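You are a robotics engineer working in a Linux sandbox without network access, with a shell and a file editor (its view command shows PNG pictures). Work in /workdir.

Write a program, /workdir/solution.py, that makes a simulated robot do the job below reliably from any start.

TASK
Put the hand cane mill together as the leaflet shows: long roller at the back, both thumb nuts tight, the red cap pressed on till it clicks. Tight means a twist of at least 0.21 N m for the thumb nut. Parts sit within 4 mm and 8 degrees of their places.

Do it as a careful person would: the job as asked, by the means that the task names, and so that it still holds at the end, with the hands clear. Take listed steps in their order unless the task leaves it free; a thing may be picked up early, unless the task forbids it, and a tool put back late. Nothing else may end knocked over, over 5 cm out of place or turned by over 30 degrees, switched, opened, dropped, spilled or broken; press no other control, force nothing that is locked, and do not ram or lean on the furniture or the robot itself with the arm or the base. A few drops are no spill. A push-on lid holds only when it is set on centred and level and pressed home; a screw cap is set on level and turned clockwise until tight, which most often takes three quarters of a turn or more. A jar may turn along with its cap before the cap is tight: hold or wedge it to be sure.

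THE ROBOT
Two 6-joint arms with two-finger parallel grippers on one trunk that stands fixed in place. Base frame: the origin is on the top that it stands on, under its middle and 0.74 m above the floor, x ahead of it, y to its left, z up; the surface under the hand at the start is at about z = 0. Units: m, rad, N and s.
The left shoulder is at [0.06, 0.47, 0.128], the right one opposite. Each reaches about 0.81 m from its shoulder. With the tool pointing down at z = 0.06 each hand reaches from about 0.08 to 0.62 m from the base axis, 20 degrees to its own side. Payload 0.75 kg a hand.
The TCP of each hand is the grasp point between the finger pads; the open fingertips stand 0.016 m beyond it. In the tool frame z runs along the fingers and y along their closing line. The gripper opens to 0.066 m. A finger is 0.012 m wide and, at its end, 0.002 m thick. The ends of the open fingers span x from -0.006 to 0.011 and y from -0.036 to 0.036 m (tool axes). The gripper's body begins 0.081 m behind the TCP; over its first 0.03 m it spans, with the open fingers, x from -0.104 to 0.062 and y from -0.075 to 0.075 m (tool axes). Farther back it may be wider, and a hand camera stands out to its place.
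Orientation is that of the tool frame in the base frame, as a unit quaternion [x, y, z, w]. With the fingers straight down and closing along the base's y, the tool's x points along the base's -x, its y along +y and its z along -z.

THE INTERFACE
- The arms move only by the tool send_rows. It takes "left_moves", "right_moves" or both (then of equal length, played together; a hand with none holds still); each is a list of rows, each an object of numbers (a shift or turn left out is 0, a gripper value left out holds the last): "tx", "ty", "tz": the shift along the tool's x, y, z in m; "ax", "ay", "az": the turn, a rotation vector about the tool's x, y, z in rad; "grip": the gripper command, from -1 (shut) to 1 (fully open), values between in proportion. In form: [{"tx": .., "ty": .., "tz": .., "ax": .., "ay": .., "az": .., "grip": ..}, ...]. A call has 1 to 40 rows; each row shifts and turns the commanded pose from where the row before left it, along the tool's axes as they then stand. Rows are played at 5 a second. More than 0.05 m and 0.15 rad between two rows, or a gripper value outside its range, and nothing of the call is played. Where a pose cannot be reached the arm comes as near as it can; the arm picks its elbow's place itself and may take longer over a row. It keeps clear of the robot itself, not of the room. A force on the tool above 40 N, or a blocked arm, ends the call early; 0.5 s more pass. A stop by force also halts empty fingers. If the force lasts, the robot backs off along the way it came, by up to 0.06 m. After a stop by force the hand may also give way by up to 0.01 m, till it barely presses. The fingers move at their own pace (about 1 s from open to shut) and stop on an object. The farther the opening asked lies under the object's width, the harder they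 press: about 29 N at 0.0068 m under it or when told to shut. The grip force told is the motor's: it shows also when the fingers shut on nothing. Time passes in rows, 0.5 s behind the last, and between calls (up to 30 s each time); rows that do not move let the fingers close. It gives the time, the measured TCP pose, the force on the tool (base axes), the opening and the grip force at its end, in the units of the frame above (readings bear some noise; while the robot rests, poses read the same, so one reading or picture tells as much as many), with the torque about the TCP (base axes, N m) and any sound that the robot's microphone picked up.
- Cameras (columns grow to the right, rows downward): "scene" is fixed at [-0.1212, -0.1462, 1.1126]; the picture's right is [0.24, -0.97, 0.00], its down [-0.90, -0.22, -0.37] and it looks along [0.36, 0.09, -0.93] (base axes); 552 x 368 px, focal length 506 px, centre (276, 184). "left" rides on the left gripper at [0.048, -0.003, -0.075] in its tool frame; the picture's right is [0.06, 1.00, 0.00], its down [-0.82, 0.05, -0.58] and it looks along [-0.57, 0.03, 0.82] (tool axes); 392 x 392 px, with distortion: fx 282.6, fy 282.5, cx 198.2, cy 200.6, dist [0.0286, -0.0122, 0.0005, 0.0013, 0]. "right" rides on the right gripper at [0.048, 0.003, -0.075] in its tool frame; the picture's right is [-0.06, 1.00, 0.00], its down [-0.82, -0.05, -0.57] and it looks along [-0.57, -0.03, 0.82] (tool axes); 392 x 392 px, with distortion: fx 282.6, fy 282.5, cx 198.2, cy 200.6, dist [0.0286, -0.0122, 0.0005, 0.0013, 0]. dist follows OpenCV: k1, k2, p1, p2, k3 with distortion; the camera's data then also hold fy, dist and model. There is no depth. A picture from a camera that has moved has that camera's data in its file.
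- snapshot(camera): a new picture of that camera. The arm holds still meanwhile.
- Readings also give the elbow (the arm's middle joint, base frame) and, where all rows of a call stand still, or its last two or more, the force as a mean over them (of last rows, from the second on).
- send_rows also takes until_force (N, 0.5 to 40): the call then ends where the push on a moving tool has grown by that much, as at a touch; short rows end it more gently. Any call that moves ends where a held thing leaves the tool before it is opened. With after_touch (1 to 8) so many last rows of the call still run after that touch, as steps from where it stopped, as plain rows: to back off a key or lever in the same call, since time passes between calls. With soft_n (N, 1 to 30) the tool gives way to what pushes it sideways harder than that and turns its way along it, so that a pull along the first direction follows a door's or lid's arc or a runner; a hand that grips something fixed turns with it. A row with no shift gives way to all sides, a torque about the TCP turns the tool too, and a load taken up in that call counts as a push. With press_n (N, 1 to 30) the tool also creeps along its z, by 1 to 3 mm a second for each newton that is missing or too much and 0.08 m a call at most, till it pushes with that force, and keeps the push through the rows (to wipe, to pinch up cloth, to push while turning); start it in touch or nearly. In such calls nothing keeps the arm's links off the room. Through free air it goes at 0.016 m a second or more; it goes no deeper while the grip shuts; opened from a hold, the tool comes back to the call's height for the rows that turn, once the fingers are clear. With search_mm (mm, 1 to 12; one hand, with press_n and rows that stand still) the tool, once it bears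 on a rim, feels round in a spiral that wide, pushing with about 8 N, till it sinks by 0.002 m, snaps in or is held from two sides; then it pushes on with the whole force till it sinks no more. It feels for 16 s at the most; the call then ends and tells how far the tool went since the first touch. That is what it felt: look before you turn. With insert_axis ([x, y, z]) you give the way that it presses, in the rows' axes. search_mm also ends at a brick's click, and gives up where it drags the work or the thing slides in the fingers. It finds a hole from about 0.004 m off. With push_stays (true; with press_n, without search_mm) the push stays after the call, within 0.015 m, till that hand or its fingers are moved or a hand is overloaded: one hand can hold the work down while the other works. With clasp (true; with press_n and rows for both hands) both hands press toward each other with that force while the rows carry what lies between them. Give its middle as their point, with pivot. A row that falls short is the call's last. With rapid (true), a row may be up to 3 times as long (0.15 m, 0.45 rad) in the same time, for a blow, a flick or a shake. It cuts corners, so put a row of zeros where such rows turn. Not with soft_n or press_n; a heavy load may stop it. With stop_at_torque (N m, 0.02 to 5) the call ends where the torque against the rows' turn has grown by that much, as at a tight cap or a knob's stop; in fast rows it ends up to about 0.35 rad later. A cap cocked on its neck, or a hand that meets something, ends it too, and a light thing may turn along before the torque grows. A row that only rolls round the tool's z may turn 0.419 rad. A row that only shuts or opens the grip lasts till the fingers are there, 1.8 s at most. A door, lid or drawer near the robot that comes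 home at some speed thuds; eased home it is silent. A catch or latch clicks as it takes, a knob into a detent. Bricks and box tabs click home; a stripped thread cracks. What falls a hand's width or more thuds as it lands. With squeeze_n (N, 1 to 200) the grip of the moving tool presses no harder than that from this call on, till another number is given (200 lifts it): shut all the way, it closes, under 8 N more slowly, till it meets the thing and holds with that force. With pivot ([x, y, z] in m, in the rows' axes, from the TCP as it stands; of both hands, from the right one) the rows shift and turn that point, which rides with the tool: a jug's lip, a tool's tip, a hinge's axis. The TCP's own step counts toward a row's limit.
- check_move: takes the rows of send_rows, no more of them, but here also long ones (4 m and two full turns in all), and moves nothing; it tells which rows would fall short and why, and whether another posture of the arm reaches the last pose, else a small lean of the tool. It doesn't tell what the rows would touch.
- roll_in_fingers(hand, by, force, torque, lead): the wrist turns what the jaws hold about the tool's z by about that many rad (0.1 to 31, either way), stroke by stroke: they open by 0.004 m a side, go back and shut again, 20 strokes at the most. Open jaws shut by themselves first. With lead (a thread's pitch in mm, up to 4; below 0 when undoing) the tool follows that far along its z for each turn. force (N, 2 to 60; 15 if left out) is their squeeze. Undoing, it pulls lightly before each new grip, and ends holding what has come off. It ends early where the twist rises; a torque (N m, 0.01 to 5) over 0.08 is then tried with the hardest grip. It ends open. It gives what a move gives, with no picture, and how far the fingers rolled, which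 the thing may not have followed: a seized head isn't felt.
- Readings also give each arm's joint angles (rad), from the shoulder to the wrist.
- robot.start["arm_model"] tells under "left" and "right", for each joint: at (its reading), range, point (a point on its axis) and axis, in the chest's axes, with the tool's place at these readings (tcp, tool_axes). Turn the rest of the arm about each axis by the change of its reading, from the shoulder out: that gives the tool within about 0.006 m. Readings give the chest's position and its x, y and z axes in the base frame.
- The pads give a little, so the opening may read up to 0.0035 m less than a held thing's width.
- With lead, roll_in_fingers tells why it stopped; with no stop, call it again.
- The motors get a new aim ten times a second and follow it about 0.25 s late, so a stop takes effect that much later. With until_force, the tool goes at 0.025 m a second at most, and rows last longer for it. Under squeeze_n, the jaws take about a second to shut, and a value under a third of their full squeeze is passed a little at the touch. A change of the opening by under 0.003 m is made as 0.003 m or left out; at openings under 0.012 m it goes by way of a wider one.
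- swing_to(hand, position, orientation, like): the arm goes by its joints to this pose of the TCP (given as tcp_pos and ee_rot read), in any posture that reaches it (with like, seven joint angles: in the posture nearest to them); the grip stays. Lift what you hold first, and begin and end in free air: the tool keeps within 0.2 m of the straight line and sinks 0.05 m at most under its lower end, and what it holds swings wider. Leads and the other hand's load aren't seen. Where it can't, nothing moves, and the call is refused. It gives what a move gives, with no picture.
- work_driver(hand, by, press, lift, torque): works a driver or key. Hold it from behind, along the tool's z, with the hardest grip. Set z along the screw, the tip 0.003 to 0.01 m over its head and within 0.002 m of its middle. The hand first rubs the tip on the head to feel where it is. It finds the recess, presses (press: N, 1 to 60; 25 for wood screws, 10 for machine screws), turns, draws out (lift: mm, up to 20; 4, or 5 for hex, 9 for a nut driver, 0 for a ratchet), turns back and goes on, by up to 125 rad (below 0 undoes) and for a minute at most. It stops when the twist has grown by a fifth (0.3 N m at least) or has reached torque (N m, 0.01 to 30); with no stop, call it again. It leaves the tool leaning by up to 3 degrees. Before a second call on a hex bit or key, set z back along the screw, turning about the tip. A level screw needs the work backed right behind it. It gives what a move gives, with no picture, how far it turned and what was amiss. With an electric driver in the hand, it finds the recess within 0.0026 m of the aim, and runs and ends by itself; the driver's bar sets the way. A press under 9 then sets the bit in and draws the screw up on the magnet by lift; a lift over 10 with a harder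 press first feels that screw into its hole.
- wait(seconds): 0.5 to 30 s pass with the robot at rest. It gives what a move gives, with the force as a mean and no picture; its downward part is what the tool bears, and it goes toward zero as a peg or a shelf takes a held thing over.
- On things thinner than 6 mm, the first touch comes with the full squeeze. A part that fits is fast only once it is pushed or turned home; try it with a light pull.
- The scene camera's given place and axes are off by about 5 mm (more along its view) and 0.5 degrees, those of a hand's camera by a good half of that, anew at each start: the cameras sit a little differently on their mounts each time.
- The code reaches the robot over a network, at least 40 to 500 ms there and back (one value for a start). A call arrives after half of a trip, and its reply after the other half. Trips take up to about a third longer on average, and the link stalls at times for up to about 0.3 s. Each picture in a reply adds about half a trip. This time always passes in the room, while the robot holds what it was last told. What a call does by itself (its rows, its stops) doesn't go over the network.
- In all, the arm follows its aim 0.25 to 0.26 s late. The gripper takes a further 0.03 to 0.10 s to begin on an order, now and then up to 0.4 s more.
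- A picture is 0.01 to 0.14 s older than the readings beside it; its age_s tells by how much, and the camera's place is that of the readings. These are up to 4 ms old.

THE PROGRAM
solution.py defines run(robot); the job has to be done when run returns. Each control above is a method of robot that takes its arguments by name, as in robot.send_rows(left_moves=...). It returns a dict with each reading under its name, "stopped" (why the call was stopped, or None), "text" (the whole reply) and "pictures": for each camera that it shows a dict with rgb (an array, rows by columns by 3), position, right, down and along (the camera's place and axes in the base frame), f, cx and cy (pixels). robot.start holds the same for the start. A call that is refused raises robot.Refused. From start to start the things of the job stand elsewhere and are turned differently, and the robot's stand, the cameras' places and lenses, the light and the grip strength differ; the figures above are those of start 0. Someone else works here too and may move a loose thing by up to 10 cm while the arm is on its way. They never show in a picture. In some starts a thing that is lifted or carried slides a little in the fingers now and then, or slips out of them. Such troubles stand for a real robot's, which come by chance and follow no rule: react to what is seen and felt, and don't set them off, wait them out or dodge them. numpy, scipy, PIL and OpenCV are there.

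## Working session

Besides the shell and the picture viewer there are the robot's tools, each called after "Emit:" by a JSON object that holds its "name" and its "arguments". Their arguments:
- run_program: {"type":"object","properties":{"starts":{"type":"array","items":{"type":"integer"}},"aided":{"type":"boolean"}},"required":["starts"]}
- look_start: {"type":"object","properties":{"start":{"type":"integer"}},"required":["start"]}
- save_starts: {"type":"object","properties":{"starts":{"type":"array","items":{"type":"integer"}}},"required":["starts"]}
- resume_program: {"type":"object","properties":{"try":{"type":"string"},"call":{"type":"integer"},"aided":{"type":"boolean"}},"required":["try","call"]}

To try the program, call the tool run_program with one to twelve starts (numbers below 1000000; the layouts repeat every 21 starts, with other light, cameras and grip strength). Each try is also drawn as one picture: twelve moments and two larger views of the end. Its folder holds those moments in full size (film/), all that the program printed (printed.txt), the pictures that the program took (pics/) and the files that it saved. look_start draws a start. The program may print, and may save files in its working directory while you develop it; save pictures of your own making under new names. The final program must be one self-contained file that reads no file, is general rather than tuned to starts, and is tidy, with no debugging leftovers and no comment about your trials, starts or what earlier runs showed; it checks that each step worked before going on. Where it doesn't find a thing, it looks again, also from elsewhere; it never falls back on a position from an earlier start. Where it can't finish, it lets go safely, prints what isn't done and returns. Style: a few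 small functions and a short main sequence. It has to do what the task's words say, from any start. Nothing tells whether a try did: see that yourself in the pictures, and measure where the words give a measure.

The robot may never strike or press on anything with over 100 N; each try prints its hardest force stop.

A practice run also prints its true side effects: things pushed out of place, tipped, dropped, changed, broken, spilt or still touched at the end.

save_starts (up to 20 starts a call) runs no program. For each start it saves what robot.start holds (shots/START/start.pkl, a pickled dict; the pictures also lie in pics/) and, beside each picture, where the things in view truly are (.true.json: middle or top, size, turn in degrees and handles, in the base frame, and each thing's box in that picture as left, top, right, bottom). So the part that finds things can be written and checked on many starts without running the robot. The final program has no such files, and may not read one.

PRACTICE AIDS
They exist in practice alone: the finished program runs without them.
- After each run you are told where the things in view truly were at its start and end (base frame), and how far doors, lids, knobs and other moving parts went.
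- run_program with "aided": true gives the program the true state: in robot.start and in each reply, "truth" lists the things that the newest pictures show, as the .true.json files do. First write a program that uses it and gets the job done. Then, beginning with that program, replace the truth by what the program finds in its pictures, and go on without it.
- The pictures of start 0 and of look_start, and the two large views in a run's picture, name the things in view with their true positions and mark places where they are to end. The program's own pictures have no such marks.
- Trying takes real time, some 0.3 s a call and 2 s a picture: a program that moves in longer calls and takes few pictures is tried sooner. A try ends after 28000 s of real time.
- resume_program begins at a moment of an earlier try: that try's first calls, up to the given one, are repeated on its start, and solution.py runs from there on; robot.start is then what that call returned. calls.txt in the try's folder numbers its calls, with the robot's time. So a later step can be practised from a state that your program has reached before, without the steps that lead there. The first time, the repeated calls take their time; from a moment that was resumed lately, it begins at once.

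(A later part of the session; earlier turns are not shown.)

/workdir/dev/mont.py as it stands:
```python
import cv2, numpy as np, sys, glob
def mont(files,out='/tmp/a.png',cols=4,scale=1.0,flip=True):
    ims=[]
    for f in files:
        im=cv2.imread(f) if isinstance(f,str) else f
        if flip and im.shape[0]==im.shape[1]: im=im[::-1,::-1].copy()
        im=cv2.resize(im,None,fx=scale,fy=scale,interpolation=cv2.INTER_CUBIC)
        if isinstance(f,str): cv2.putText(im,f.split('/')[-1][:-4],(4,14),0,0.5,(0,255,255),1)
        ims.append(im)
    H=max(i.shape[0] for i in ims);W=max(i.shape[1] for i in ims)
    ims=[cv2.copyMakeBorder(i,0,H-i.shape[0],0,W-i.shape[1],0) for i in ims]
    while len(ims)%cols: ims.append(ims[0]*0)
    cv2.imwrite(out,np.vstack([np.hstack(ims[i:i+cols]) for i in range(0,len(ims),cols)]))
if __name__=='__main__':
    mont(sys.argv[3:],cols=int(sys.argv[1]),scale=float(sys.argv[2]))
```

```bash
cd /workdir && cat src/c_parts.py src/h_explore.py src/i_plan.py
```

```text
# ---------------------------------------------------------------- the mill's parts

FLOOR = 30
BEARINGS = [(0, 22.6), (-39.85, -0.45), (39.85, -0.45)]
STUDS = [(-105.3, 11.25), (105.3, 11.25)]
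CUP_SEAT = (0, -33)
PLATE_Y = 11.4


def roller(top, *extra):
    return Shape(rod((6.5, 0), (7.5, 1), (7.5, 17)), rod((21.3, 17), (22, 17.7), (22, 73.7), (21.3, 74.4)),
                 rod((7.5, 74.4), (7.5, 86.5)), Solid(np.r_[square(9.9, 86.5), square(9.9, top - 1), square(8, top)]), *extra,
                 marks=[(circle(21.3, 74.4), ANY), (circle(21.3, 17), ANY)])


def gear(top):
    flank = [(18, 2.7), (20.5, 2.6), (23, 2.1), (25.9, 0.8)]
    tooth = [(r, -w, 11.8) for r, w in flank] + [(r, w, 11.8) for r, w in flank[::-1]]
    teeth = np.vstack([apply(spin(k * 30 * DEG), tooth) for k in range(12)])
    blades = [box((18, 25.5), (-0.8, 0.8), (0, 11.8), UNSEEN).moved(spin(k * 30 * DEG)) for k in range(12)]
    return Shape(rod((18, 0), (18, 11.8), cue=UNSEEN), rod((13, 11.8), (13, top)), *blades,
                 marks=[(teeth, ANY), (square(10.5, top), DARK)], under=[(teeth * [1, 1, 0], ANY), (square(10.5, 0), DARK)])


SHAPES = {
    'foot': Shape(box((-134.9, 134.9), (-60.9, 60.9), (3.6, FLOOR), UNSEEN),
                  *[box((-134.9, 134.9), (y * 56.2, y * 60.9), (FLOOR, 35), UNSEEN) for y in (-1, 1)],
                  *[box((x * 130.2, x * 134.9), (-60.9, 60.9), (FLOOR, 35), UNSEEN) for x in (-1, 1)],
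                  *[rod((3.9, FLOOR), (3.9, 120), (2.9, 121), at=stud) for stud in STUDS],
                  skins=[box((-134.9, 134.9), (-60.9, 60.9), (3.6, 35), GREEN)],
                  marks=[(circle(11.3, FLOOR, *at), DARK) for at in BEARINGS]
                  + [(circle(17.2, FLOOR, *CUP_SEAT), DARK)]),
    'bush': Shape(rod((10.2, 0), (11, .8), (11, 13.5), cue=BRASS), rod((16, 13.5), (16, 21.9), (15.4, 22.5), cue=BRASS),
                  marks=[(circle(8.6, 22.5), ANY)], under=[(circle(8, 0), ANY)]),
    'cup': Shape(rod((14, 0), (16, 2), (16, 29.3), (15.3, 30)), marks=[(circle(12.9, 30), DARK)]),
    'short roller': roller(104),
    'long roller': roller(128.5, rod((3.4, 128.5), (3.4, 137), (1.8, 139.3))),
    'spacer': Shape(rod((11, 0), (11, 69)), marks=[(circle(11, 69), LIGHT), (circle(5, 69), DARK)],
                    under=[(circle(11, 0), ANY), (circle(5, 0), DARK)]),
    'plate': Shape(box((-123, 123), (-27, 27), (0, 8), GREEN),
                   marks=[(circle(8.1, 8, x, y - PLATE_Y), ANY) for x, y in BEARINGS]
                   + [(circle(4.5, 8, x, y - PLATE_Y), ANY) for x, y in STUDS]),
    'nut': Shape(rod((11, 0), (11, 6), cue=DARK), rod((15.9, 6), (15.9, 16), cue=DARK),
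                 marks=[(circle(4, 16), DARK), (circle(15.8, 16), DARK)], under=[(circle(4, 0), DARK)]),
    'gear': gear(15),
    'drive gear': gear(24),
    'crank': Shape(rod((14, 0), (14, 16), cue=GREEN), box((-7.5, 7.5), (0, 86), (0, 6.5), GREEN),
                   rod((7.3, 6.5), (10.8, 14), (10.8, 58), (7.9, 63), at=(0, 76.5), cue=BRASS),
                   marks=[(square(10.4, 16), DARK)]),
    'cap': Shape(rod((10, 0), (10, 14), (7.5, 17), cue=RED), under=[(circle(3.6, 0), DARK)]),
    'rack': Shape(box((-118, 118), (-29, 29), (0, 19), BRASS), marks=[(circle(8.6, 19, x), DARK) for x in (-82, 0, 82)]),
    'plate rest': Shape(box((-95, 95), (-38, 38), (0, 8))),
    'leaflet': Shape(Solid([(x, y, z) for x, z in ((0, 0), (140, 275), (170, 0)) for y in (-210, 210)], UNSEEN),
                     marks=[(np.array([(-1, 210, 0), (-1, -210, 0), (139, -210, 275), (139, 210, 275)]), ANY)]),
    'wall': Shape(box((0, 100), (-800, 800), (0, 600))),
    'unexplored': Shape(box((-100, 800), (-800, 800), (0, 135))),
}

# How a part is held: its width there, how far down the fingertips go, the hand's headings, and whether on flats.
Hold = namedtuple('Hold', 'width tips headings flats', defaults=(range(0, 360, 15), False))
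HOLDS = {'cup': Hold(32, 19), 'bush': Hold(32, 16), 'spacer': Hold(22, 48), 'nut': Hold(32, 6), 'cap': Hold(20, 4),
         'short roller': Hold(10, 90, (0, 180, 90, 270), True), 'long roller': Hold(10, 108, (0, 180, 90, 270), True),
         'plate': Hold(54, 1, (0, 180), True), 'gear': Hold(52, 2.5, range(0, 360, 30)), 'drive gear': Hold(26, 14.5),
         'crank': Hold(28, 8, (0, 180, 15, 195, -15, 165, 30, 210, -30, 150))}
UPTURNED_HOLDS = {'cup': Hold(32, 19), 'bush': Hold(32, 1.5), 'nut': Hold(32, 2), 'cap': Hold(20, 6),
                  'gear': Hold(52, 5, range(0, 360, 30)), 'drive gear': Hold(52, 14, range(0, 360, 30))}
ROLLERS = 'short roller', 'long roller'

# How a thing is found: how many there are, its tint, the height that it stands at, and its turns in degrees.
Kind = namedtuple('Kind', 'count tint height turns')
ROUND, ANY_TURN = [0], np.arange(0, 360, 7.5)
KINDS = {'leaflet': Kind(1, ANY, 0, range(-30, 31, 4)), 'foot': Kind(1, GREEN, 0, ANY_TURN),
         'plate': Kind(1, GREEN, 14, ANY_TURN), 'rack': Kind(1, BRASS, 0, ANY_TURN[:24]),
         'crank': Kind(1, GREEN, 0, ANY_TURN), 'drive gear': Kind(1, BRASS, 0, [0, 10, 20]),
         'bush': Kind(3, BRASS, 0, ROUND), 'cap': Kind(1, RED, 0, ROUND), 'nut': Kind(2, ANY, 0, ROUND),
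         'gear': Kind(2, ANY, 0, [0, 10, 20]), 'cup': Kind(1, ANY, 0, ROUND), 'spacer': Kind(2, ANY, 0, ROUND),
         'long roller': Kind(1, ANY, 0, ROUND), 'short roller': Kind(2, ANY, 0, ROUND)}
MAY_LIE = {'spacer'}, {*ROLLERS}
RACK_FLOOR = 7

# The tilts, in degrees, at which a thing may come to rest after a fall, and the heights of the mill's flat tops.
FALLEN = {**dict.fromkeys(UPTURNED_HOLDS, (0, 90, 180)), **dict.fromkeys(('spacer', *ROLLERS), (0, 90)),
          'bush': (0, 69, 90, 180), 'crank': (0, 90, -90)}
DECKS = FLOOR, 107

# A roller's flutes help to tell it from other things, though not to fix its place.
FLUTES = [(np.array([point, point + [0, 0, 45]]), ANY) for point in circle(22.1, 23, sides=8)]
LOOKS = SHAPES | {name: Shape(*SHAPES[name].solids, marks=SHAPES[name].marks + FLUTES) for name in ROLLERS}


# ---------------------------------------------------------------- looking over the table

SURVEY = np.array([(220, 640, 0), (380, 620, 0), (300, 540, 0), (460, 460, 0), (400, 380, 0), (440, 280, 0), (300, 300, 0),
                   (360, 160, 0), (300, 0, 0), (140, 220, 0), (100, 140, 0)])
OFFSETS = (0, 0, 0), (70, 40, 0), (-60, -50, 0)
SQUARE_END = Shape(Solid(np.r_[square(9.9, 93), square(9.9, 104)]))
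LONG_END = Shape(Solid(np.r_[square(9.9, 106), square(9.9, 128)]), rod((3.4, 128.5), (3.4, 137), (1.8, 139.3)))


@contextmanager
def keeping_high(bench):
    """Keeps the hands above anything that may stand on the table."""
    for arm in bench.arms:
        bench.lift(arm, 165)
    slab = Thing('unexplored', frame())
    bench.things.append(slab)
    try:
        yield
    finally:
        bench.things.remove(slab)


def overview(bench):
    for arm in bench.arms:
        bench.park(arm)
    picture = bench.robot.snapshot(camera='scene')['pictures']['scene']
    return View(picture, camera_pose(picture), [body for arm in bench.arms for body in arm.bodies(arm.joints)])


def look_at(bench, arm, targets):
    return tour(bench, arm, [goal for target in targets for goal in itertools.islice(viewpoints(bench, arm, target, (330, 380)), 1)])


def survey(bench, arm, offset):
    return look_at(bench, arm, (SURVEY + offset) * [1, np.sign(arm.shoulder[1]), 1])


def look_round(bench, arm, target, distances, count):
    return tour(bench, arm, varied(arm, viewpoints(bench, arm, target, distances), count))


def tell_rollers(bench):
    """Looks closely at the rollers to tell which is the long one, and which way round those that lie are."""
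    rollers, lengths = [thing for thing in bench.loose() if thing.name in ROLLERS], []
    for roller in rollers:
        ends = [roller.pose, end_for_end(roller.shape, roller.pose)][:1 + roller.lying]
        screens, scores = bench.standing(roller), np.zeros((len(ends), 2))
        for view in look_round(bench, bench.nearest(roller.middle), roller.middle + 20 * roller.pose[:3, 2], (190, 240, 290), 3):
            for row, end in zip(scores, ends):
                pose = refit(view, SHAPES['short roller'], end, 8, (3, 3, 1, .01, .01, .03), screens).pose
                row += [max(evidence([view], shape, turned, screens) for turned in turns(pose, 22.5, 90))
                        for shape in (SQUARE_END, LONG_END)]
        best = (scores[:, 0] + scores[:, 1].clip(0)).argmax()
        log('ROLLER', roller.name, roller.middle, scores.ravel())
        roller.pose = ends[best]
        lengths.append(scores[best, 1])
    for k, roller in enumerate(rollers):
        roller.name = ROLLERS[int(k == np.argmax(lengths))]


def explore(bench):
    """Calibrates the arms and their cameras, and finds everything on the table."""
    for arm in bench.arms:
        calibrate_camera(arm)
        arm.rezero()
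    with keeping_high(bench):
        for _ in range(3):
            locate(bench, [overview(bench)], ('leaflet', 'foot'))
            if not bench.missing('leaflet') + bench.missing('foot'):
                break
        else:
            raise Trouble('the foot or the leaflet does not show')
        bench.things += [Thing('wall', thing.pose @ frame((225, 0, 0))) for thing in bench.things if thing.name == 'leaflet']
        views = [view for arm in bench.arms for view in
                 look_round(bench, arm, bench.foot.middle, (260, 310, 360, 420), 6) + survey(bench, arm, OFFSETS[0])]
        calibrate(bench, views, 40)
        locate(bench, views, [name for name, kind in KINDS.items() if kind.tint != ANY])
        calibrate(bench, views, 14)
        locate(bench, views, KINDS)
        for offset in OFFSETS[1:]:
            if any(map(bench.missing, KINDS)):
                views += [view for arm in bench.arms for view in survey(bench, arm, offset)]
                locate(bench, views, KINDS)
    tell_rollers(bench)
    bench.things += [Thing('plate rest', above(plate.pose, -plate.bottom)) for plate in bench.loose('plate')]
    bench.things += [Thing(name, frame((300, 0, 0)), lost=True) for name in HOLDS for _ in range(bench.missing(name))]


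# ---------------------------------------------------------------- finding what has fallen or been moved

def attitudes(shape, pose):
    """Poses round the given one, and round that turned end for end, with the shape's core at the origin."""
    step = min(np.pi / 8, 9 / shape.radius)
    wobbles = [frame(turn=ring * step * np.array([np.cos(way), np.sin(way), 0])) for ring in range(5)
               for way in np.linspace(0, 2 * np.pi, round(2 * np.pi * np.sin(ring * step) / step) or 1, endpoint=False)]
    return [frame(-apply(end, shape.core)) @ end @ frame(shape.core) @ wobble @ frame(-shape.core)
            for end in (pose, end_for_end(shape, pose)) for wobble in wobbles]


def settle(views, shape, guess, screens):
    """The pose near a guess that fits close views best, however the shape lies."""
    spots, fits = apply(guess, shape.core) + np.mgrid[-12:13:3, -12:13:3, -15:10:4].reshape(3, -1).T, []
    for _, pose in sorted((best_spot(views, shape, attitude, spots, 2.5) for attitude in attitudes(shape, guess)),
                          key=lambda entry: -entry[0])[:14]:
        pose = fit(views, shape, pose, (4, 4, 4, .2, .2, .2), frame(apply(pose, shape.core)), spans=(7, 5, 3, 3, 2), screens=screens).pose
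        each = [fit([view], shape, pose, (1, 1, 1, .01, .01, .01), spans=(3, 2), screens=screens) for view in views]
        count = sum(found.count for found in each)
        fits.append(Fit(pose, sum(found.quality * found.count for found in each) / (count + 20), count))
    return max(fits, key=lambda found: found.quality)


def examine(bench, thing, screens):
    """Looks at a thing from close by and from several sides to settle its pose. False if it isn't there."""
    views = look_round(bench, bench.nearest(thing.middle), thing.middle, (190, 240, 290), 4)
    if len(views) < 2:
        return False
    found = settle(views, thing.shape, thing.pose, screens)
    log('EXAMINE', thing.name, thing.middle, round(found.quality, 2), found.count, apply(found.pose, thing.shape.core), round(tilt_of(found.pose) / DEG))
    thing.pose = found.pose
    if KINDS[thing.name].turns is ROUND:
        thing.pose = thing.pose @ spin(np.arctan2(-thing.pose[2, 1], -thing.pose[2, 0]))
    return found.quality > 0.45


def searches(bench, spot):
    """More and more pictures, with the area that they cover: first round a spot, then of the whole table."""
    with keeping_high(bench):
        views = look_at(bench, bench.nearest(spot), [spot, *spot + circle(75, 0, sides=4)])
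    yield views, (spot - 150, spot + 150)
    for offset in OFFSETS:
        with keeping_high(bench):
            views += [view for arm in bench.arms for view in survey(bench, arm, offset)]
        yield views, TABLE


def look_again(bench, thing):
    """Finds a thing that isn't where it was, on the table or on the mill."""
    whole, tried = thing is bench.foot, []
    screens = [(other.shape, other.pose) for other in bench.things
               if other.name in KINDS and not (other.lost or whole and other.fitted)] + FIXTURES
    rests = list(itertools.product(FALLEN.get(thing.name, [0]), {0, KINDS[thing.name].height, *DECKS * (not whole)}))
    for views, area in searches(bench, thing.middle * [1, 1, 0]):
        found = [candidate for rest in rests for candidate in candidates(views, thing.name, *rest, screens, area)]
        enough = len(tried) + 3
        for score, guess in sorted(found, key=lambda candidate: -candidate.score):
            if score > 2.7 and len(tried) < enough and all(norm(guess.middle - other) > 20 for other in tried):
                log('CANDIDATE', round(score, 1), guess.middle, round(tilt_of(guess.pose) / DEG))
                tried.append(guess.middle)
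                if whole:
                    bench.move_mill(guess.pose)
                thing.pose = guess.pose
                if whole or examine(bench, thing, screens):
                    thing.lost = thing.known = False
                    return
    raise Lost('the %s does not show anywhere' % thing.name)


# ---------------------------------------------------------------- choosing an arm and a grip

# seats: gives the poses at which a thing may end; rise: the height that it is lowered from.
Goal = namedtuple('Goal', 'seats rise coaxial', defaults=(45, False))
# grip: the tool's pose on the thing as it rests; grasp: the thing's pose in the tool once it is lifted.
Plan = namedtuple('Plan', 'cost arm thing grip grasp seat', defaults=(None,) * 5)
LEANS = np.radians([0, 12, 24, 36, 45, -12, -24, -36])
SIDE_LEANS = np.radians([24, 36, 41, 45, 50, 54, 70, 90, -24, -36, -41, -45, -50, -54, -70, -90])
DEEP = PAD - [0, 0, 3]


def tipped(thing, angle):
    """The pose of a thing that lies, when its top end has been raised till it leans by the angle."""
    pose = spin(np.arctan2(thing.pose[1, 2], thing.pose[0, 2]), thing.pose[:3, 3]) @ frame(turn=(0, angle, 0))
    return above(pose, thing.bottom - apply(pose, thing.shape.points)[:, 2].min())


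def hinged(thing, grasp, part):
    """The tool's pose on a roller that has swung part of the way up between the fingers, to end in the given grasp."""
    tool, point = tipped(thing, 0) @ inv(grasp), apply(inv(grasp), DEEP)
    return frame(apply(tipped(thing, (1 - part) * tilt_of(thing.pose)), point) - apply(tool, DEEP)) @ tool


def grasps(hold, leans, headings, point):
    """Poses of a thing in the tool, with a point between the fingers on its axis."""
    for lean, heading in itertools.product(leans, headings):
        height = hold.tips + (FINGER[0][4] - point[2]) * np.cos(lean) + 5 * np.sin(abs(lean))
        yield inv(frame((0, 0, height)) @ tool_axes(heading * DEG, lean) @ frame(-point))


def grips(thing, coaxial):
    """The ways to take a thing, each as the tool poses that it passes in doing so, and the grasp that results."""
    hold, flip = thing.hold, frame((0, 0, thing.shape.height), (0, np.pi, 0))
    if thing.swings:
        return [([hinged(thing, grasp, part) for part in (0, 1 / 3, 1)], grasp)
                for grasp in grasps(hold, LEANS, hold.headings[:2], PAD)]
    leans, point = (LEANS[:1], PAD * [0, 1, 1]) if coaxial else (SIDE_LEANS, DEEP) if thing.lying else (LEANS, PAD)
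    options = [grasp @ flip if thing.upturned else grasp for grasp in grasps(hold, leans, hold.headings, point)]
    poses = [thing.pose, thing.pose @ flip] if thing.name == 'spacer' else [thing.pose]
    return [([pose @ inv(grasp)], grasp) for pose in poses for grasp in options]


def effort(arm, poses, rise, width, obstacles, floor=0):
    """How awkward it is to work at the first of some tool poses, pass the others and rise; infinite if it can't be done."""
    work, poses = poses[0], [*poses, above(poses[-1], rise)]
    if work[2, 2] > -0.53 or apply(work, hand(width).points)[:, 2].min() < floor - 2:
        return np.inf
    if not all(arm.reaches(pose, 0.08) for pose in poses):
        return np.inf
    angles = [arm.solve(pose) for pose in poses]
    room = min(clearance(arm.bodies(joints, width)[:3], obstacles) for joints in angles)
    if room < 1.5:
        return np.inf
    return ((np.pi - tilt_of(work)) / (15 * DEG) + 10 * abs(work[2, 1]) + 8 * max(0, 1.0 - min(joints[2] for joints in angles))
            + 0.4 * abs(angles[0][5]) + 30 / (room + 3) + 0.4 * max(0, 18 - arm.base_room(work)))


def opening(thing, margin):
    return min(OPEN, thing.hold.width + margin)


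def cheapest(plans):
    return min(plans, key=lambda plan: plan.cost, default=Plan(np.inf))


def takings(bench, thing, omit=None, coaxial=False):
    """The ways to take a thing, with how awkward each is."""
    obstacles, floor = bench.standing(thing, omit) + FIXTURES, min(thing.bottom, 2)
    return [Plan(effort(arm, tools, 50, opening(thing, 14), obstacles, floor), arm, thing, inv(thing.pose) @ tools[0], grasp)
            for tools, grasp in grips(thing, coaxial) for arm in bench.arms]


def plan_move(bench, thing, goal):
    """The least awkward way to take a thing to its goal."""
    best, known, obstacles, seats = Plan(np.inf, thing=thing), {}, bench.standing(thing) + FIXTURES, list(goal.seats(thing))
    for plan in sorted(takings(bench, thing, coaxial=goal.coaxial), key=lambda plan: plan.cost):
        for seat in seats if plan.cost < best.cost else ():
            pose = seat @ inv(plan.grasp)
            key = plan.arm, *np.round(pose[:3] * [20, 20, 20, .3]).ravel()
            if key not in known:
                known[key] = effort(plan.arm, [pose], goal.rise, opening(thing, 8), obstacles)
            best = cheapest([best, plan._replace(cost=plan.cost + 1.5 * known[key], seat=seat)])
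    return best


def upright(thing, place):
    """Poses at which a thing stands at a place, at any turn."""
    return turns(place @ spin(yaw_of(inv(place) @ (tipped(thing, 0) if thing.lying else thing.pose))), 15)


def roomy(bench, thing, seats):
    """Those of some seats on the table at which a thing keeps clear of all others."""
    obstacles = bench.standing(thing) + FIXTURES
    return [seat for seat in seats if clearance([(thing.shape, above(seat, 10))], obstacles) > 12]


def on_table(bench, spots):
    return Goal(lambda thing: roomy(bench, thing, [seat for spot in spots for seat in upright(thing, frame(spot))]))


def on_its_side(bench, spot, direction):
    attitudes = turns(spin(direction) @ frame(turn=(0, np.pi / 2, 0)), 15)
    return Goal(lambda thing: roomy(bench, thing, [resting(thing.shape, attitude, spot) for attitude in attitudes]))


def free_spots(bench, thing):
    """Free places on the table, well apart, those that both arms reach best first."""
    spots, chosen = np.mgrid[60:480:20, -400:401:20, :1].reshape(3, -1).T, []
    room = (np.min([distances(bench.standing(thing) + FIXTURES, spots + [0, 0, z], 100) for z in (5, 20)], 0)
            - min(30, norm(thing.shape.points[:, :2], axis=1).max()))
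    reach = np.max([norm(spots[:, :2] - arm.shoulder[:2], axis=1) for arm in bench.arms], 0)
    order = np.argsort(np.maximum(reach, 500) - 1.5 * np.minimum(room, 60))
    for spot in spots[order[room[order] > 20]]:
        if all(norm(spot - other) > 50 for other in chosen) and on_table(bench, [spot]).seats(thing):
            chosen.append(spot)
    return chosen


def stopover(bench, thing, stops, goal, limit):
    """That one of the stops, if any, by way of which a thing gets to its goal less awkwardly than the limit."""
    home, best = thing.pose, None
    for stop in stops:
        there = plan_move(bench, thing, stop)
        if there.cost < limit:
            thing.pose = there.seat
            cost = max(there.cost, plan_move(bench, thing, goal).cost)
            thing.pose = home
            if cost < limit:
                best, limit = stop, cost
        if limit < 14:
            break
    return best
```

```bash
cd /workdir && cat src/a_geometry.py src/d_vision.py; ls dev; cat dev/stub.sh; cat solution.py; cat dev/build.py
```

```text
"""Puts the hand cane mill together. Lengths are in mm, angles in rad, poses are 4 x 4 matrices."""
import copy
import itertools
from collections import namedtuple
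from contextlib import contextmanager, suppress
from functools import cached_property, lru_cache, partial

import cv2
import numpy as np
from scipy.optimize import least_squares, linear_sum_assignment
from scipy.spatial import ConvexHull
from scipy.spatial.transform import Rotation

DEG = np.pi / 180
inv, norm = np.linalg.inv, np.linalg.norm


class Trouble(Exception):
    """A step did not go as planned."""


class Lost(Exception):
    """The job can't be finished."""


# ---------------------------------------------------------------- poses

def frame(shift=(0, 0, 0), turn=(0, 0, 0)):
    pose = np.eye(4)
    pose[:3, :3] = cv2.Rodrigues(np.array(turn, float))[0]
    pose[:3, 3] = shift
    return pose


def spin(angle, at=(0, 0, 0)):
    return frame(at, (0, 0, angle))


def turns(pose, step, end=360):
    return [pose @ spin(angle * DEG) for angle in np.arange(0, end, step)]


def above(pose, height):
    return frame((0, 0, height)) @ pose


def apply(pose, points):
    return np.asarray(points) @ pose[:3, :3].T + pose[:3, 3]


def nudge(step):
    return frame(step[:3], step[3:])


def gap(a, b):
    """The shift and turn, in a's axes, that lead from pose a to pose b."""
    step = inv(a) @ b
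    return np.r_[step[:3, 3], Rotation.from_matrix(step[:3, :3]).as_rotvec()]


def wrap(angle, period=2 * np.pi):
    return (angle + period / 2) % period - period / 2


def yaw_of(pose):
    return np.arctan2(pose[1, 0] - pose[0, 1], pose[0, 0] + pose[1, 1])


def tilt_of(pose):
    return np.arccos(np.clip(pose[2, 2], -1, 1))


def length(vectors):
    return np.sqrt(np.einsum('...i,...i', vectors, vectors))


def unit(vectors):
    return vectors / (length(vectors)[..., None] + 1e-12)


def tool_axes(heading, lean):
    """Fingers down, leaning toward the heading, closing across it; the camera is on the rear side."""
    return spin(heading) @ frame(turn=(0, np.pi - lean, 0))


# ---------------------------------------------------------------- fitting shapes to pictures

FAINT = 0.06
Fit = namedtuple('Fit', 'pose quality count')


def camera_pose(picture):
    axes = np.array([picture['right'], picture['down'], picture['along']]).T
    return frame(np.array(picture['position']) * 1000, Rotation.from_matrix(axes).as_rotvec())


class View:
    """A picture, the pose of its camera, and the robot's parts, as (shape, pose), that may hide things in it."""

    def __init__(self, picture, camera, screens=()):
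        self.image = picture['rgb'].astype(np.uint8)
        self.size = np.array(self.image.shape[1::-1])
        self.focal = np.array([picture['f'], picture.get('fy', picture['f'])])
        self.centre = np.array([picture['cx'], picture['cy']]) - 0.5
        self.dist = np.array(picture.get('dist', np.zeros(5)), float)
        self.camera, self.screens = camera, [(shape, inv(camera) @ pose) for shape, pose in screens]
        self.arm = self.angles = self.blur = self.field = None

    def pixels(self, points):
        local = apply(inv(self.camera), points)
        x, y = np.moveaxis(local[..., :2] / np.maximum(local[..., 2:], 1), -1, 0)
        r2, (k1, k2, p1, p2, _) = np.minimum(x * x + y * y, 1.5), self.dist
        gain = 1 + k1 * r2 + k2 * r2 * r2
        return np.stack([x * gain + 2 * p1 * x * y + p2 * (r2 + 2 * x * x),
                         y * gain + 2 * p2 * x * y + p1 * (r2 + 2 * y * y)], -1) * self.focal + self.centre

    def rays(self, pixels):
        flat = cv2.undistortPoints(((np.reshape(pixels, (-1, 1, 2)) - self.centre) / self.focal), np.eye(3), self.dist)
        return unit(np.c_[flat[:, 0], np.ones(len(flat))] @ self.camera[:3, :3].T)

    def frames(self, points):
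        pixels = self.pixels(points)
        return ((pixels > 2) & (pixels < self.size - 3)).all(1) & (apply(inv(self.camera), points)[:, 2] > 20)

    def sees(self, points, screens=()):
        eye, seen = self.camera[:3, 3], self.frames(points)
        for shape, pose in [*[(shape, self.camera @ pose) for shape, pose in self.screens], *screens]:
            back = inv(pose)
            seen[seen] = ~shape.hides(apply(back, eye), apply(back, points[seen] + 2 * unit(eye - points[seen])), 0.7)
        return seen

    def outline(self, shape, pose, spacing):
        """The shape's edge points, so many pixels apart: places, inward directions, inward pixel normals, cues."""
        eye = self.camera[:3, 3]
        points, along, cues = shape.outline(apply(inv(pose), eye), spacing * norm(apply(pose, shape.middle) - eye) / self.focal[0])
        points, along = apply(pose, points), along @ pose[:3, :3].T
        normals = unit(self.pixels(points + 0.1 * along) - self.pixels(points))[:, ::-1] * [1, -1]
        return points, unit(np.cross(along, points - eye)), normals, cues

    def edges(self, shape, pose, screens=(), spacing=3):
        """The part of the outline that shows: places, inward directions, pixels, inward pixel normals, cues."""
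        points, inward, normals, cues = self.outline(shape, pose, spacing)
        seen = self.sees(points, screens)
        return points[seen], inward[seen], self.pixels(points[seen]), normals[seen], cues[seen]

    def sample(self, pixels):
        pixels = pixels.astype(np.float32)
        return cv2.remap(self.image, pixels[..., 0], pixels[..., 1], cv2.INTER_LINEAR, borderMode=cv2.BORDER_REPLICATE) / np.float32(255)

    def softened(self, blur):
        return cv2.GaussianBlur(self.image / np.float32(255), (0, 0), blur)

    def contrast(self, pixels, normals, cues, span):
        """The colour step of the right kind at each offset along the normals."""
        line = pixels[:, None] + np.arange(-span - 2, span + 3)[:, None] * normals[:, None]
        side = (normals[:, ::-1] * [1, -1])[:, None]
        colours = sum(self.sample(line + k * side) for k in (-1, 0, 1)) / 3
        steps = (colours[:, 2:] - colours[:, :-2]) / (colours.mean((1, 2)) + 0.1)[:, None, None]
        return np.where(cues[:, None] > 0, (steps * COLOUR_STEPS[cues][:, None]).sum(2).clip(0), norm(steps, axis=2))

    def clear_of(self, screens):
        """1 at the pixels that are well clear of the robot's parts and the screens, else 0."""
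        pixels = np.mgrid[:self.size[1]:3, :self.size[0]:3][::-1].transpose(1, 2, 0) + 1.0
        far = self.camera[:3, 3] + 2000 * self.rays(pixels.clip(3, self.size - 4))
        return cv2.erode(cv2.resize(np.uint8(self.sees(far, screens)).reshape(pixels.shape[:2]), self.size), np.ones((7, 7)))

    @cached_property
    def free(self):
        return self.clear_of(())

    def without(self, screens):
        """The same view with no edges where the screens are."""
        twin = copy.copy(self)
        twin.free, twin.blur = self.clear_of(screens), None
        return twin

    def directions(self, blur):
        """For each pixel and cue, the direction of the edge there as x and y; without a cue, its angle is doubled."""
        if blur != self.blur:
            soft = np.log(self.softened(0.8) + 0.06)
            steps = cv2.Sobel(soft, -1, 1, 0, scale=0.25) + 1j * cv2.Sobel(soft, -1, 0, 1, scale=0.25)
            signed = steps @ unit(COLOUR_STEPS[1:]).T
            energy = length(abs(steps))[..., None] ** 2
            layers = np.dstack([(steps ** 2).sum(2, keepdims=True) / (energy + FAINT ** 2),
                                signed * abs(signed) / (0.93 * abs(signed) ** 2 + 0.07 * energy + FAINT ** 2)])
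            layers = cv2.GaussianBlur((layers * self.free[..., None]).astype(np.complex64).view(np.float32), (0, 0), blur)
            layers[[0, -1]] = layers[:, [0, -1]] = 0
            self.blur, self.field = blur, (127 * layers).astype(np.int8).reshape(*layers.shape[:2], -1, 2)
        return self.field

    def support(self, pixels, normals, cues, blur):
        """Up to 1 where the picture has edges of the given kinds and directions; about 0 on chance ones."""
        x, y = np.moveaxis(np.clip(pixels + 0.5, 0, self.size - 1).astype(int), -1, 0)
        wanted = (normals @ [1, 1j]) ** np.where(cues > 0, 1, 2) / 127
        found = self.directions(blur)[y, x, cues]
        return found[..., 0] * wanted.real + found[..., 1] * wanted.imag

    @cached_property
    def tints(self):
        """For each of the tints, the pixels that have it, with small holes filled."""
        soft = np.log(self.softened(1.3) + 0.03)
        return {tint: cv2.morphologyEx(np.uint8(soft @ COLOUR_STEPS[tint] > least) * self.free, cv2.MORPH_CLOSE, np.ones((19, 19)))
                for tint, least in ((GREEN, 0.25), (BRASS, 0.45), (RED, 0.9))}

    def nearest_edges(self, pixels, normals, cues, span):
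        """Offsets of the likeliest edges along the normals, and weights from 0 to 1."""
        contrast = self.contrast(pixels, normals, cues, span)
        a, b, c = contrast[:, :-2], contrast[:, 1:-1], contrast[:, 2:]
        offsets = np.arange(-span, span + 1) + np.clip(0.5 * (a - c) / np.minimum(a - 2 * b + c, -1e-6), -0.5, 0.5)
        strength = b * ((b >= a) & (b > c))
        best = np.arange(len(b)), (np.sqrt(strength) * np.exp(-0.8 * (offsets / span) ** 2)).argmax(1)
        return offsets[best], np.clip((strength[best] - 0.04) / 0.1, 0, 1)


def search(view, shape, pose, moves, count, screens=()):
    """The poses, among moves @ pose, at which the shape's outline meets the most edges."""
    points, _, _, normals, cues = view.edges(shape, pose, screens, 5)
    if len(points) < 8:
        return [pose]
    moved = points @ moves[:, :3, :3].transpose(0, 2, 1) + moves[:, None, :3, 3]
    scores = view.support(view.pixels(moved), normals, cues, 1).mean(1)
    return moves[np.argsort(-scores)[:count]] @ pose


def slide(view, shape, pose, span, screens=()):
    """Shifts the pose across the picture to where its outline meets the most edges."""
    points, _, pixels, normals, cues = view.edges(shape, pose, screens, 4)
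    if len(points) < 10:
        return pose
    reach = int(1.42 * span) + 1
    support = cv2.GaussianBlur(np.tanh(5 * view.contrast(pixels, normals, cues, reach)), (7, 1), 1)
    shifts = np.mgrid[-span:span + 1, -span:span + 1].reshape(2, -1).T
    columns = np.round(normals @ shifts.T).astype(int) + reach + 1
    score = np.take_along_axis(support, columns, 1).mean(0) - 0.03 * (norm(shifts, axis=1) / span) ** 2
    was, now = view.rays([pixels.mean(0), pixels.mean(0) + shifts[score.argmax()]])
    return frame((now - was) * norm(points.mean(0) - view.camera[:3, 3])) @ pose


def fit(views, shape, guess, sigma, about=None, start=None, spans=(5, 3, 2, 2), screens=()):
    """Fits a shape's edges to the views. The guess holds within sigma (three shifts and turns of frame about)."""
    about = frame(guess[:3, 3]) if about is None else about
    grip, pose = inv(guess) @ about, guess if start is None else start
    prior = np.diag(1 / np.array(sigma, float) ** 2)
    for span in spans:
        here, rows = pose @ grip, []
        for view in views:
            points, inward, pixels, normals, cues = view.edges(shape, pose, screens)
            if len(points):
                offsets, weights = view.nearest_edges(pixels, normals, cues, span)
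                gain = ((view.pixels(points + 0.1 * inward) - pixels) * normals).sum(1) / 0.1
                pull = gain[:, None] * inward @ here[:3, :3]
                rows.append(np.c_[pull, np.cross(apply(inv(here), points), pull), offsets, weights, 0.6 + 0.2 * abs(gain)])
        if sum(map(len, rows)) < 10:
            return Fit(pose, 0, 0)
        rows, step = np.vstack(rows), np.zeros(6)
        slopes, (offsets, weights, slack) = rows[:, :6], rows[:, 6:].T
        for scale in np.array([0.6, 0.35, 0.25, 0.25]) * span:
            trust = 0.25 * weights / (scale + (offsets - slopes @ step) ** 2 / scale) ** 2
            step = np.linalg.solve(slopes.T @ (trust[:, None] * slopes) + prior,
                                   slopes.T @ (trust * offsets) - prior @ gap(about, here))
        pose = here @ nudge(step) @ inv(grip)
    return Fit(pose, np.mean(weights * (abs(offsets - slopes @ step) < slack)), len(rows))


def refit(view, shape, guess, span, sigma, screens):
    """Fits a shape to one view, in which it may be up to span pixels from the guess."""
    return fit([view], shape, guess, sigma, start=slide(view, shape, guess, span, screens), screens=screens)
M.pkl
__pycache__
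an1.py
an10.py
an11.py
an12.py
an13.py
an14.py
an15.py
an2.py
an20.py
an21.py
an22.py
an23.py
an3.py
an30.py
an4.py
an5.py
an6.py
an7.py
an8.py
an9.py
base.py
build.py
chk.pkl
cmp.py
d.sh
dims.py
dry.py
dry2.py
dry3.py
dry4.py
dry5.py
exp_nut.py
fing.pkl
footcal.py
footcal2.py
footcal3.py
fr.py
grips.py
jt.py
jt2.py
kin.py
l.sh
lay.py
lib.py
lib_old.py
m1.py
m2.py
m3.py
meas.py
mont.py
plantest.py
plot.py
proto.py
proto2.py
rec.py
s.sh
s2_bush.pkl
s2_cal.pkl
s2_plate.pkl
s2_roll.pkl
s2_spacer.pkl
sq.py
stiff.py
stub.sh
studs.py
sv.py
t1.py
t10.py
t11.py
t12.py
t13.py
t14.py
t15.py
t16.py
t17.py
t18.py
t19.py
t2.py
t20.py
t21.py
t22.py
t23.py
t3.py
t30.py
t4.py
t5.py
t6.py
t7.py
t8.py
t9.py
vis.py
printf "import sys; sys.path.insert(0,'/workdir/dev')\nfrom lib import run\n" > /workdir/solution.py
import sys; sys.path.insert(0,'/workdir/dev')
from lib import run
import glob,re,ast
s='\n'.join(open(f).read().rstrip('\n')+'\n' for f in sorted(glob.glob('/workdir/src/[a-z]_*.py')))
s=re.sub(r'(?m)^ *log\(.*\n','',s)
s=re.sub(r'\n{4,}','\n\n\n',s)
ast.parse(s)
assert not re.search(r'\b(UNITS|tr|checkpoint|log)\b',s.replace('np.log','')),'leftover'
open('/workdir/solution.py','w').write(s); print(len(s.split('\n')),'lines')
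```

```bash
cd /workdir && cat dev/lib.py; cat dev/base.py | head -80; ls runs | tail -20; ls runs/032_start26 runs/032_start26/* | head -60; nproc; free -g
```

```text
import glob,os,sys
for f in sorted(glob.glob('/workdir/src/[a-z]_*.py')):
    exec(compile(open(f).read(),f,'exec'),globals())
import json,pickle,time
from mont import mont
np.set_printoptions(precision=2,suppress=True,linewidth=200)
def cam_of(p):
    U,_,V=np.linalg.svd(np.array([p['right'],p['down'],p['along']]).T); T=frame(np.array(p['position'])*1000); T[:3,:3]=U@V; return T
def load_pic(path):
    d=json.load(open(path[:-4]+'.json')); d['rgb']=cv2.imread(path)[:,:,::-1].copy(); return d
def load(path):
    d=load_pic(path); return View(d,cam_of(d))
COLS=((0,255,255),(255,0,255),(255,255,0),(0,0,255),(0,255,0),(255,128,0))
def overlay(view,items,scale=2,screens=(),text='',normals=False):
    im=cv2.resize(view.image[:,:,::-1].copy(),None,fx=scale,fy=scale,interpolation=cv2.INTER_CUBIC)
    for k,(shape,pose) in enumerate(items):
        _,_,px,n,c=view.edges(shape,pose,[s for s in screens if s[0] is not shape],4)
        for (u,v),m in zip(px,n):
            p=(int((u+.5)*scale),int((v+.5)*scale)); cv2.circle(im,p,1 if scale>=2 else 0,COLS[k%6],-1)
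            if normals: cv2.line(im,p,(int(p[0]+6*m[0]),int(p[1]+6*m[1])),COLS[k%6])
    if im.shape[0]==im.shape[1]: im=im[::-1,::-1].copy()
    if text: cv2.putText(im,text,(4,14),0,0.5,(0,255,255),1)
    return im
def sheet(ims,cols=4,scale=1.0,out='/tmp/a.png'): mont(ims,out,cols,scale,flip=False)
NAMES={'mill foot':'foot','strainer cup':'cup','bearing plate':'plate','thumb nut':'nut','crank cap':'cap'}
def truth_pose(t):
    n=NAMES.get(t['name'],t['name'])
    if n not in SHAPES: return n,None
    c=np.array(t['centre'])*1000; sh=SHAPES[n]; R=spin((t['yaw']-90*(n=='crank'))*DEG)
    mid={'foot':np.array([0,-8,60.5])}.get(n,sh.middle)
    if t['tilt']>45: R=R@frame(turn=(0,np.pi/2,0))
    T=frame(c-R[:3,:3]@mid)@R
    if t['tilt']<5 and abs(T[2,3])<1.5: T[2,3]=0
    return n,T
def truth_things(bench,truth):
    for t in (truth['things'] if isinstance(truth,dict) else truth):
        n,T=truth_pose(t)
        if T is not None and not any(o.name==n and norm(o.pose[:3,3]-T[:3,3])<15 for o in bench.things):
            bench.things.append(Thing(n,T))
DBG={'n':0,'on':False,'calls':0}
def name_of(shape): return next((k for k,v in SHAPES.items() if v is shape),'?')
def dbg(view,items,text,screens=()):
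    if not DBG['on']: return
    os.makedirs('dbg',exist_ok=True); DBG['n']+=1
    cv2.imwrite(f"dbg/{DBG['n']:04d}.jpg",overlay(view,items,2,screens,f"{DBG['n']} c{DBG['calls']} {text}"))
_fit=fit
def fit(views,shape,guess,sigma,*a,**k):
    r=_fit(views,shape,guess,sigma,*a,**k)
    if DBG['on'] and views:
        dbg(views[-1],[(shape,r.pose)],f'{name_of(shape)} q{r.quality:.2f} n{r.count}',k.get('screens',()))
    return r
def log(*a):
    with open('log.txt','a') as f: print(f"c{DBG['calls']} #{DBG['n']}",*a,file=f)
TIMES={}; T0=time.time()
def times(): print('wall',round(time.time()-T0),'cpu',round(time.process_time()),{k:(n,round(t)) for k,(n,t) in TIMES.items()})
class Spy:
    def __init__(s,robot): s.r=robot; s.start=robot.start; s.Refused=robot.Refused; DBG['on']=True
    def __getattr__(s,name):
        def call(**k):
            t0=time.time(); r=getattr(s.r,name)(**k); DBG['calls']+=1; e=TIMES.setdefault(name,[0,0]); e[0]+=1; e[1]+=time.time()-t0
            DBG['time']=r.get('time_s',DBG.get('time'))
            if r.get('truth'):
                DBG['truth']=r['truth']
                for t in tlist(r['truth']): DBG.setdefault('seen',{})[t['name'],*np.round(t['centre'],2)]=t
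            with open('calls.pkl','ab') as f: pickle.dump((name,k,{a:b for a,b in r.items() if a!='pictures'}),f)
            extra=[l for l in r['text'].split('\n') if not l.startswith(('stops so far','truth','left_','right_','time_s','chest','left joints','right joints'))]
            if extra and name!='snapshot': log('   ROBOT',name,' / '.join(extra)[:600])
            return r
        return call

UNITS=np.array([1,1,1,DEG,DEG,DEG])
def tlist(T): return [] if not T else T['things'] if isinstance(T,dict) else T
def tr(name):
    T=tlist(DBG.get('truth')); f=[x for x in T if x['name']=='mill foot']
    if not f: return None
    F=truth_pose(f[0])[1]; P=[(apply(inv(F),np.array(x['centre'])*1000),x) for x in T if NAMES.get(x['name'],x['name'])==name]
    return [(p.round(1).tolist(),round(x['yaw']-f[0]['yaw'])%360,x['tilt']) for p,x in P if abs(p[0])<140 and abs(p[1])<70]
def checkpoint(b):
    os.makedirs('state',exist_ok=True)
    keep=('zero','shift','way','shoulder','mount','aim','drift','angles','width','clicks')
    pickle.dump(([{k:getattr(a,k) for k in keep} for a in b.arms],[dict(vars(t)) for t in b.things]),open(f"state/{DBG['calls']}.pkl",'wb'))
    return f"t{DBG.get('time',0):.0f} cpu{time.process_time():.0f}"
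def restore(robot,path):
    A,T=pickle.load(open(path,'rb'))
    robot.start.setdefault('pictures',{})
    for s in('left','right'): robot.start['pictures'][s]=dict(position=[0,0,0],right=[1,0,0],down=[0,1,0],along=[0,0,1])
    b=Bench(robot)
    for a,v in zip(b.arms,A): vars(a).update(v)
    for v in T: t=Thing(v['name'],v['pose']); vars(t).update(v); b.things.append(t)
    return b
def pack(view): return dict(rgb=view.image,f=view.focal[0],fy=view.focal[1],cx=view.centre[0]+.5,cy=view.centre[1]+.5,dist=view.dist),view.camera
def quiet(f):
    def g(*a,**k):
        on=DBG['on']; DBG['on']=False
        try: return f(*a,**k)
        finally: DBG['on']=on
    return g
def record(kind,bench,arm,view,**k):
    with open('views.pkl','ab') as f: pickle.dump(dict(kind=kind,view=pack(view),side=arm.side,pose=arm.pose,width=arm.width,grasp=arm.grasp,first=arm.first_grasp,held=bench.things.index(arm.held) if arm.held else None,things=[dict(vars(t)) for t in bench.things],call=DBG['calls'],truth=DBG.get('truth'),**k),f)
_check_load=quiet(check_load)
def check_load(bench,arm,view):
    record('load',bench,arm,view)
    try: return _check_load(bench,arm,view)
    finally: dbg(view,[(arm.held.shape,arm.load)],'load '+arm.held.name,bench.standing())
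_check_mill=check_mill
def check_mill(bench,arm,view,span):
    record('mill',bench,arm,view,span=span); return _check_mill(bench,arm,view,span)
_look=Arm.look
def look(self): DBG['view']=_look(self); return DBG['view']
Arm.look=look
_sight=quiet(sight)
def sight(bench,arm,thing,span,sigma):
    before=thing.pose,thing.known
    try: return _sight(bench,arm,thing,span,sigma)
    finally:
        record('sight',bench,arm,DBG['view'],thing=bench.things.index(thing),before=before,span=span,sigma=sigma)
        dbg(DBG['view'],[(thing.shape,thing.pose)],'sight '+thing.name,bench.standing(thing))
def audit(b):
    o=''
    for t in DBG.get('seen',{}).values():
        n,P=truth_pose(t)
        if P is None: continue
        c=[x for x in b.things if x.name==n and x.lying==(tilt_of(P)>1) and norm(x.middle-apply(P,x.shape.core))<(50 if x.lying else 15)]
        if not c: o+=f' MISSING {n}{P[:3,3].round()}'
        elif n in('plate','crank','foot') and abs(wrap(yaw_of(c[0].pose@inv(P))))>.1: o+=f' YAW {n} {wrap(yaw_of(c[0].pose@inv(P)))/DEG:.0f}'
    log('AUDIT',len(b.things),o)
_explore=quiet(explore)
def explore(b): _explore(b); audit(b)
look_again=quiet(look_again)
_settle=settle
def settle(views,shape,guess,screens):
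    r=_settle(views,shape,guess,screens)
    with open('examine.pkl','ab') as f: pickle.dump(dict(views=[(pack(v),[(sh.points,v.camera@p) for sh,p in v.screens]) for v in views],name=name_of(shape),guess=guess,screens=[(name_of(a),p) for a,p in screens if name_of(a)!='?'],truth=DBG.get('truth'),call=DBG['calls']),f)
    DBG['on']=True
    for v in views: dbg(v,[(shape,r.pose)],f'examine q{r.quality:.2f}',screens)
    DBG['on']=False
    return r
_run=run
def run(robot):
    try: _run(Spy(robot))
    except Exception:
        import traceback; log('CRASH',traceback.format_exc()); raise
    finally:
        import resource; log('END',DBG.get('time'),time.process_time(),resource.getrusage(0).ru_maxrss//1024,'MB')
import numpy as np, cv2, pickle, time, os
from scipy.spatial.transform import Rotation as Rot
DOWN = np.diag([-1.0, 1.0, -1.0])
def rz(a): return Rot.from_rotvec([0,0,a]).as_matrix()
def ry(a): return Rot.from_rotvec([0,a,0]).as_matrix()
def rx(a): return Rot.from_rotvec([a,0,0]).as_matrix()
CAMP={'left':np.array([0.048,-0.003,-0.075]),'right':np.array([0.048,0.003,-0.075])}
class B:
    def __init__(s, robot):
        s.r=robot; s.last=robot.start; s.log=[]
    def pose(s,h):
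        return np.array(s.last[h+'_tcp_pos']), Rot.from_quat(s.last[h+'_ee_rot']).as_matrix()
    def call(s,name,**k):
        r=getattr(s.r,name)(**k)
        if 'left_tcp_pos' in r: s.last=r
        s.log.append((name,k,r))
        return r
    def rows(s,h,p,R,step=0.04,astep=0.13,grip=None):
        p0,R0=s.pose(h)
        rv=Rot.from_matrix(R0.T@R).as_rotvec()
        n=int(max(1,np.ceil(np.linalg.norm(p-p0)/step),np.ceil(np.linalg.norm(rv)/astep)))
        rows=[];Rk=R0
        for i in range(n):
            t=Rk.T@(p-p0)/n
            row=dict(zip(('tx','ty','tz','ax','ay','az'),map(float,[*t,*(rv/n)])))
            if grip is not None: row['grip']=grip
            rows.append(row); Rk=Rk@Rot.from_rotvec(rv/n).as_matrix()
        return rows
    def go(s,h,p,R,step=0.04,grip=None,**k):
        rows=s.rows(h,np.array(p,float),R,step=step,grip=grip)
        for i in range(0,len(rows),40):
            r=s.call('send_rows',**{h+'_moves':rows[i:i+40]},**k)
            if r['stopped']: print('STOP',r['stopped']); break
        return r
    def snap(s,c):
        return s.call('snapshot',camera=c)
    def save(s):
        pickle.dump(s.log,open('log.pkl','wb'))
SH={'left':np.array([0.06,0.47,0.128]),'right':np.array([0.06,-0.47,0.128])}
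def reach(h,p,R):
    return np.linalg.norm(np.array(p)-0.2*R[:,2]-SH[h])
def look_pose(h,target,dist,az,el):
    """camera at dist from target, looking along azimuth az, el rad from the vertical"""
    R=rz(az)@ry(-(el-0.61))@DOWN
    d=R@np.array([-0.573,0,0.819])
    cam=np.array(target)-dist*d
    return cam-R@CAMP[h],R
029_start3
029_start7
030_start0
030_start2
030_start3
030_start7
031_start18
031_start3
032_start21
032_start22
032_start23
032_start24
032_start25
032_start26
032_start27
032_start28
032_start29
032_start30
032_start31
032_start32
runs/032_start26/calls.pkl
runs/032_start26/calls.txt
runs/032_start26/film.png
runs/032_start26/log.txt
runs/032_start26/printed.txt
runs/032_start26/solution.py
runs/032_start26/views.pkl

runs/032_start26:
calls.pkl
calls.txt
dbg
film
film.png
log.txt
pics
printed.txt
solution.py
state
views.pkl

runs/032_start26/dbg:
0001.jpg
0002.jpg
0003.jpg
0004.jpg
0005.jpg
0006.jpg
0007.jpg
0008.jpg
0009.jpg
0010.jpg
0011.jpg
0012.jpg
0013.jpg
0014.jpg
0015.jpg
0016.jpg
0017.jpg
0018.jpg
0019.jpg
0020.jpg
0021.jpg
0022.jpg
0023.jpg
0024.jpg
0025.jpg
0026.jpg
0027.jpg
0028.jpg
0029.jpg
0030.jpg
0031.jpg
0032.jpg
0033.jpg
0034.jpg
0035.jpg
0036.jpg
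0037.jpg
0038.jpg
2
               total        used        free      shared  buff/cache   available
Mem:               3           0           3           0           0           3
Swap:              0           0           0
```

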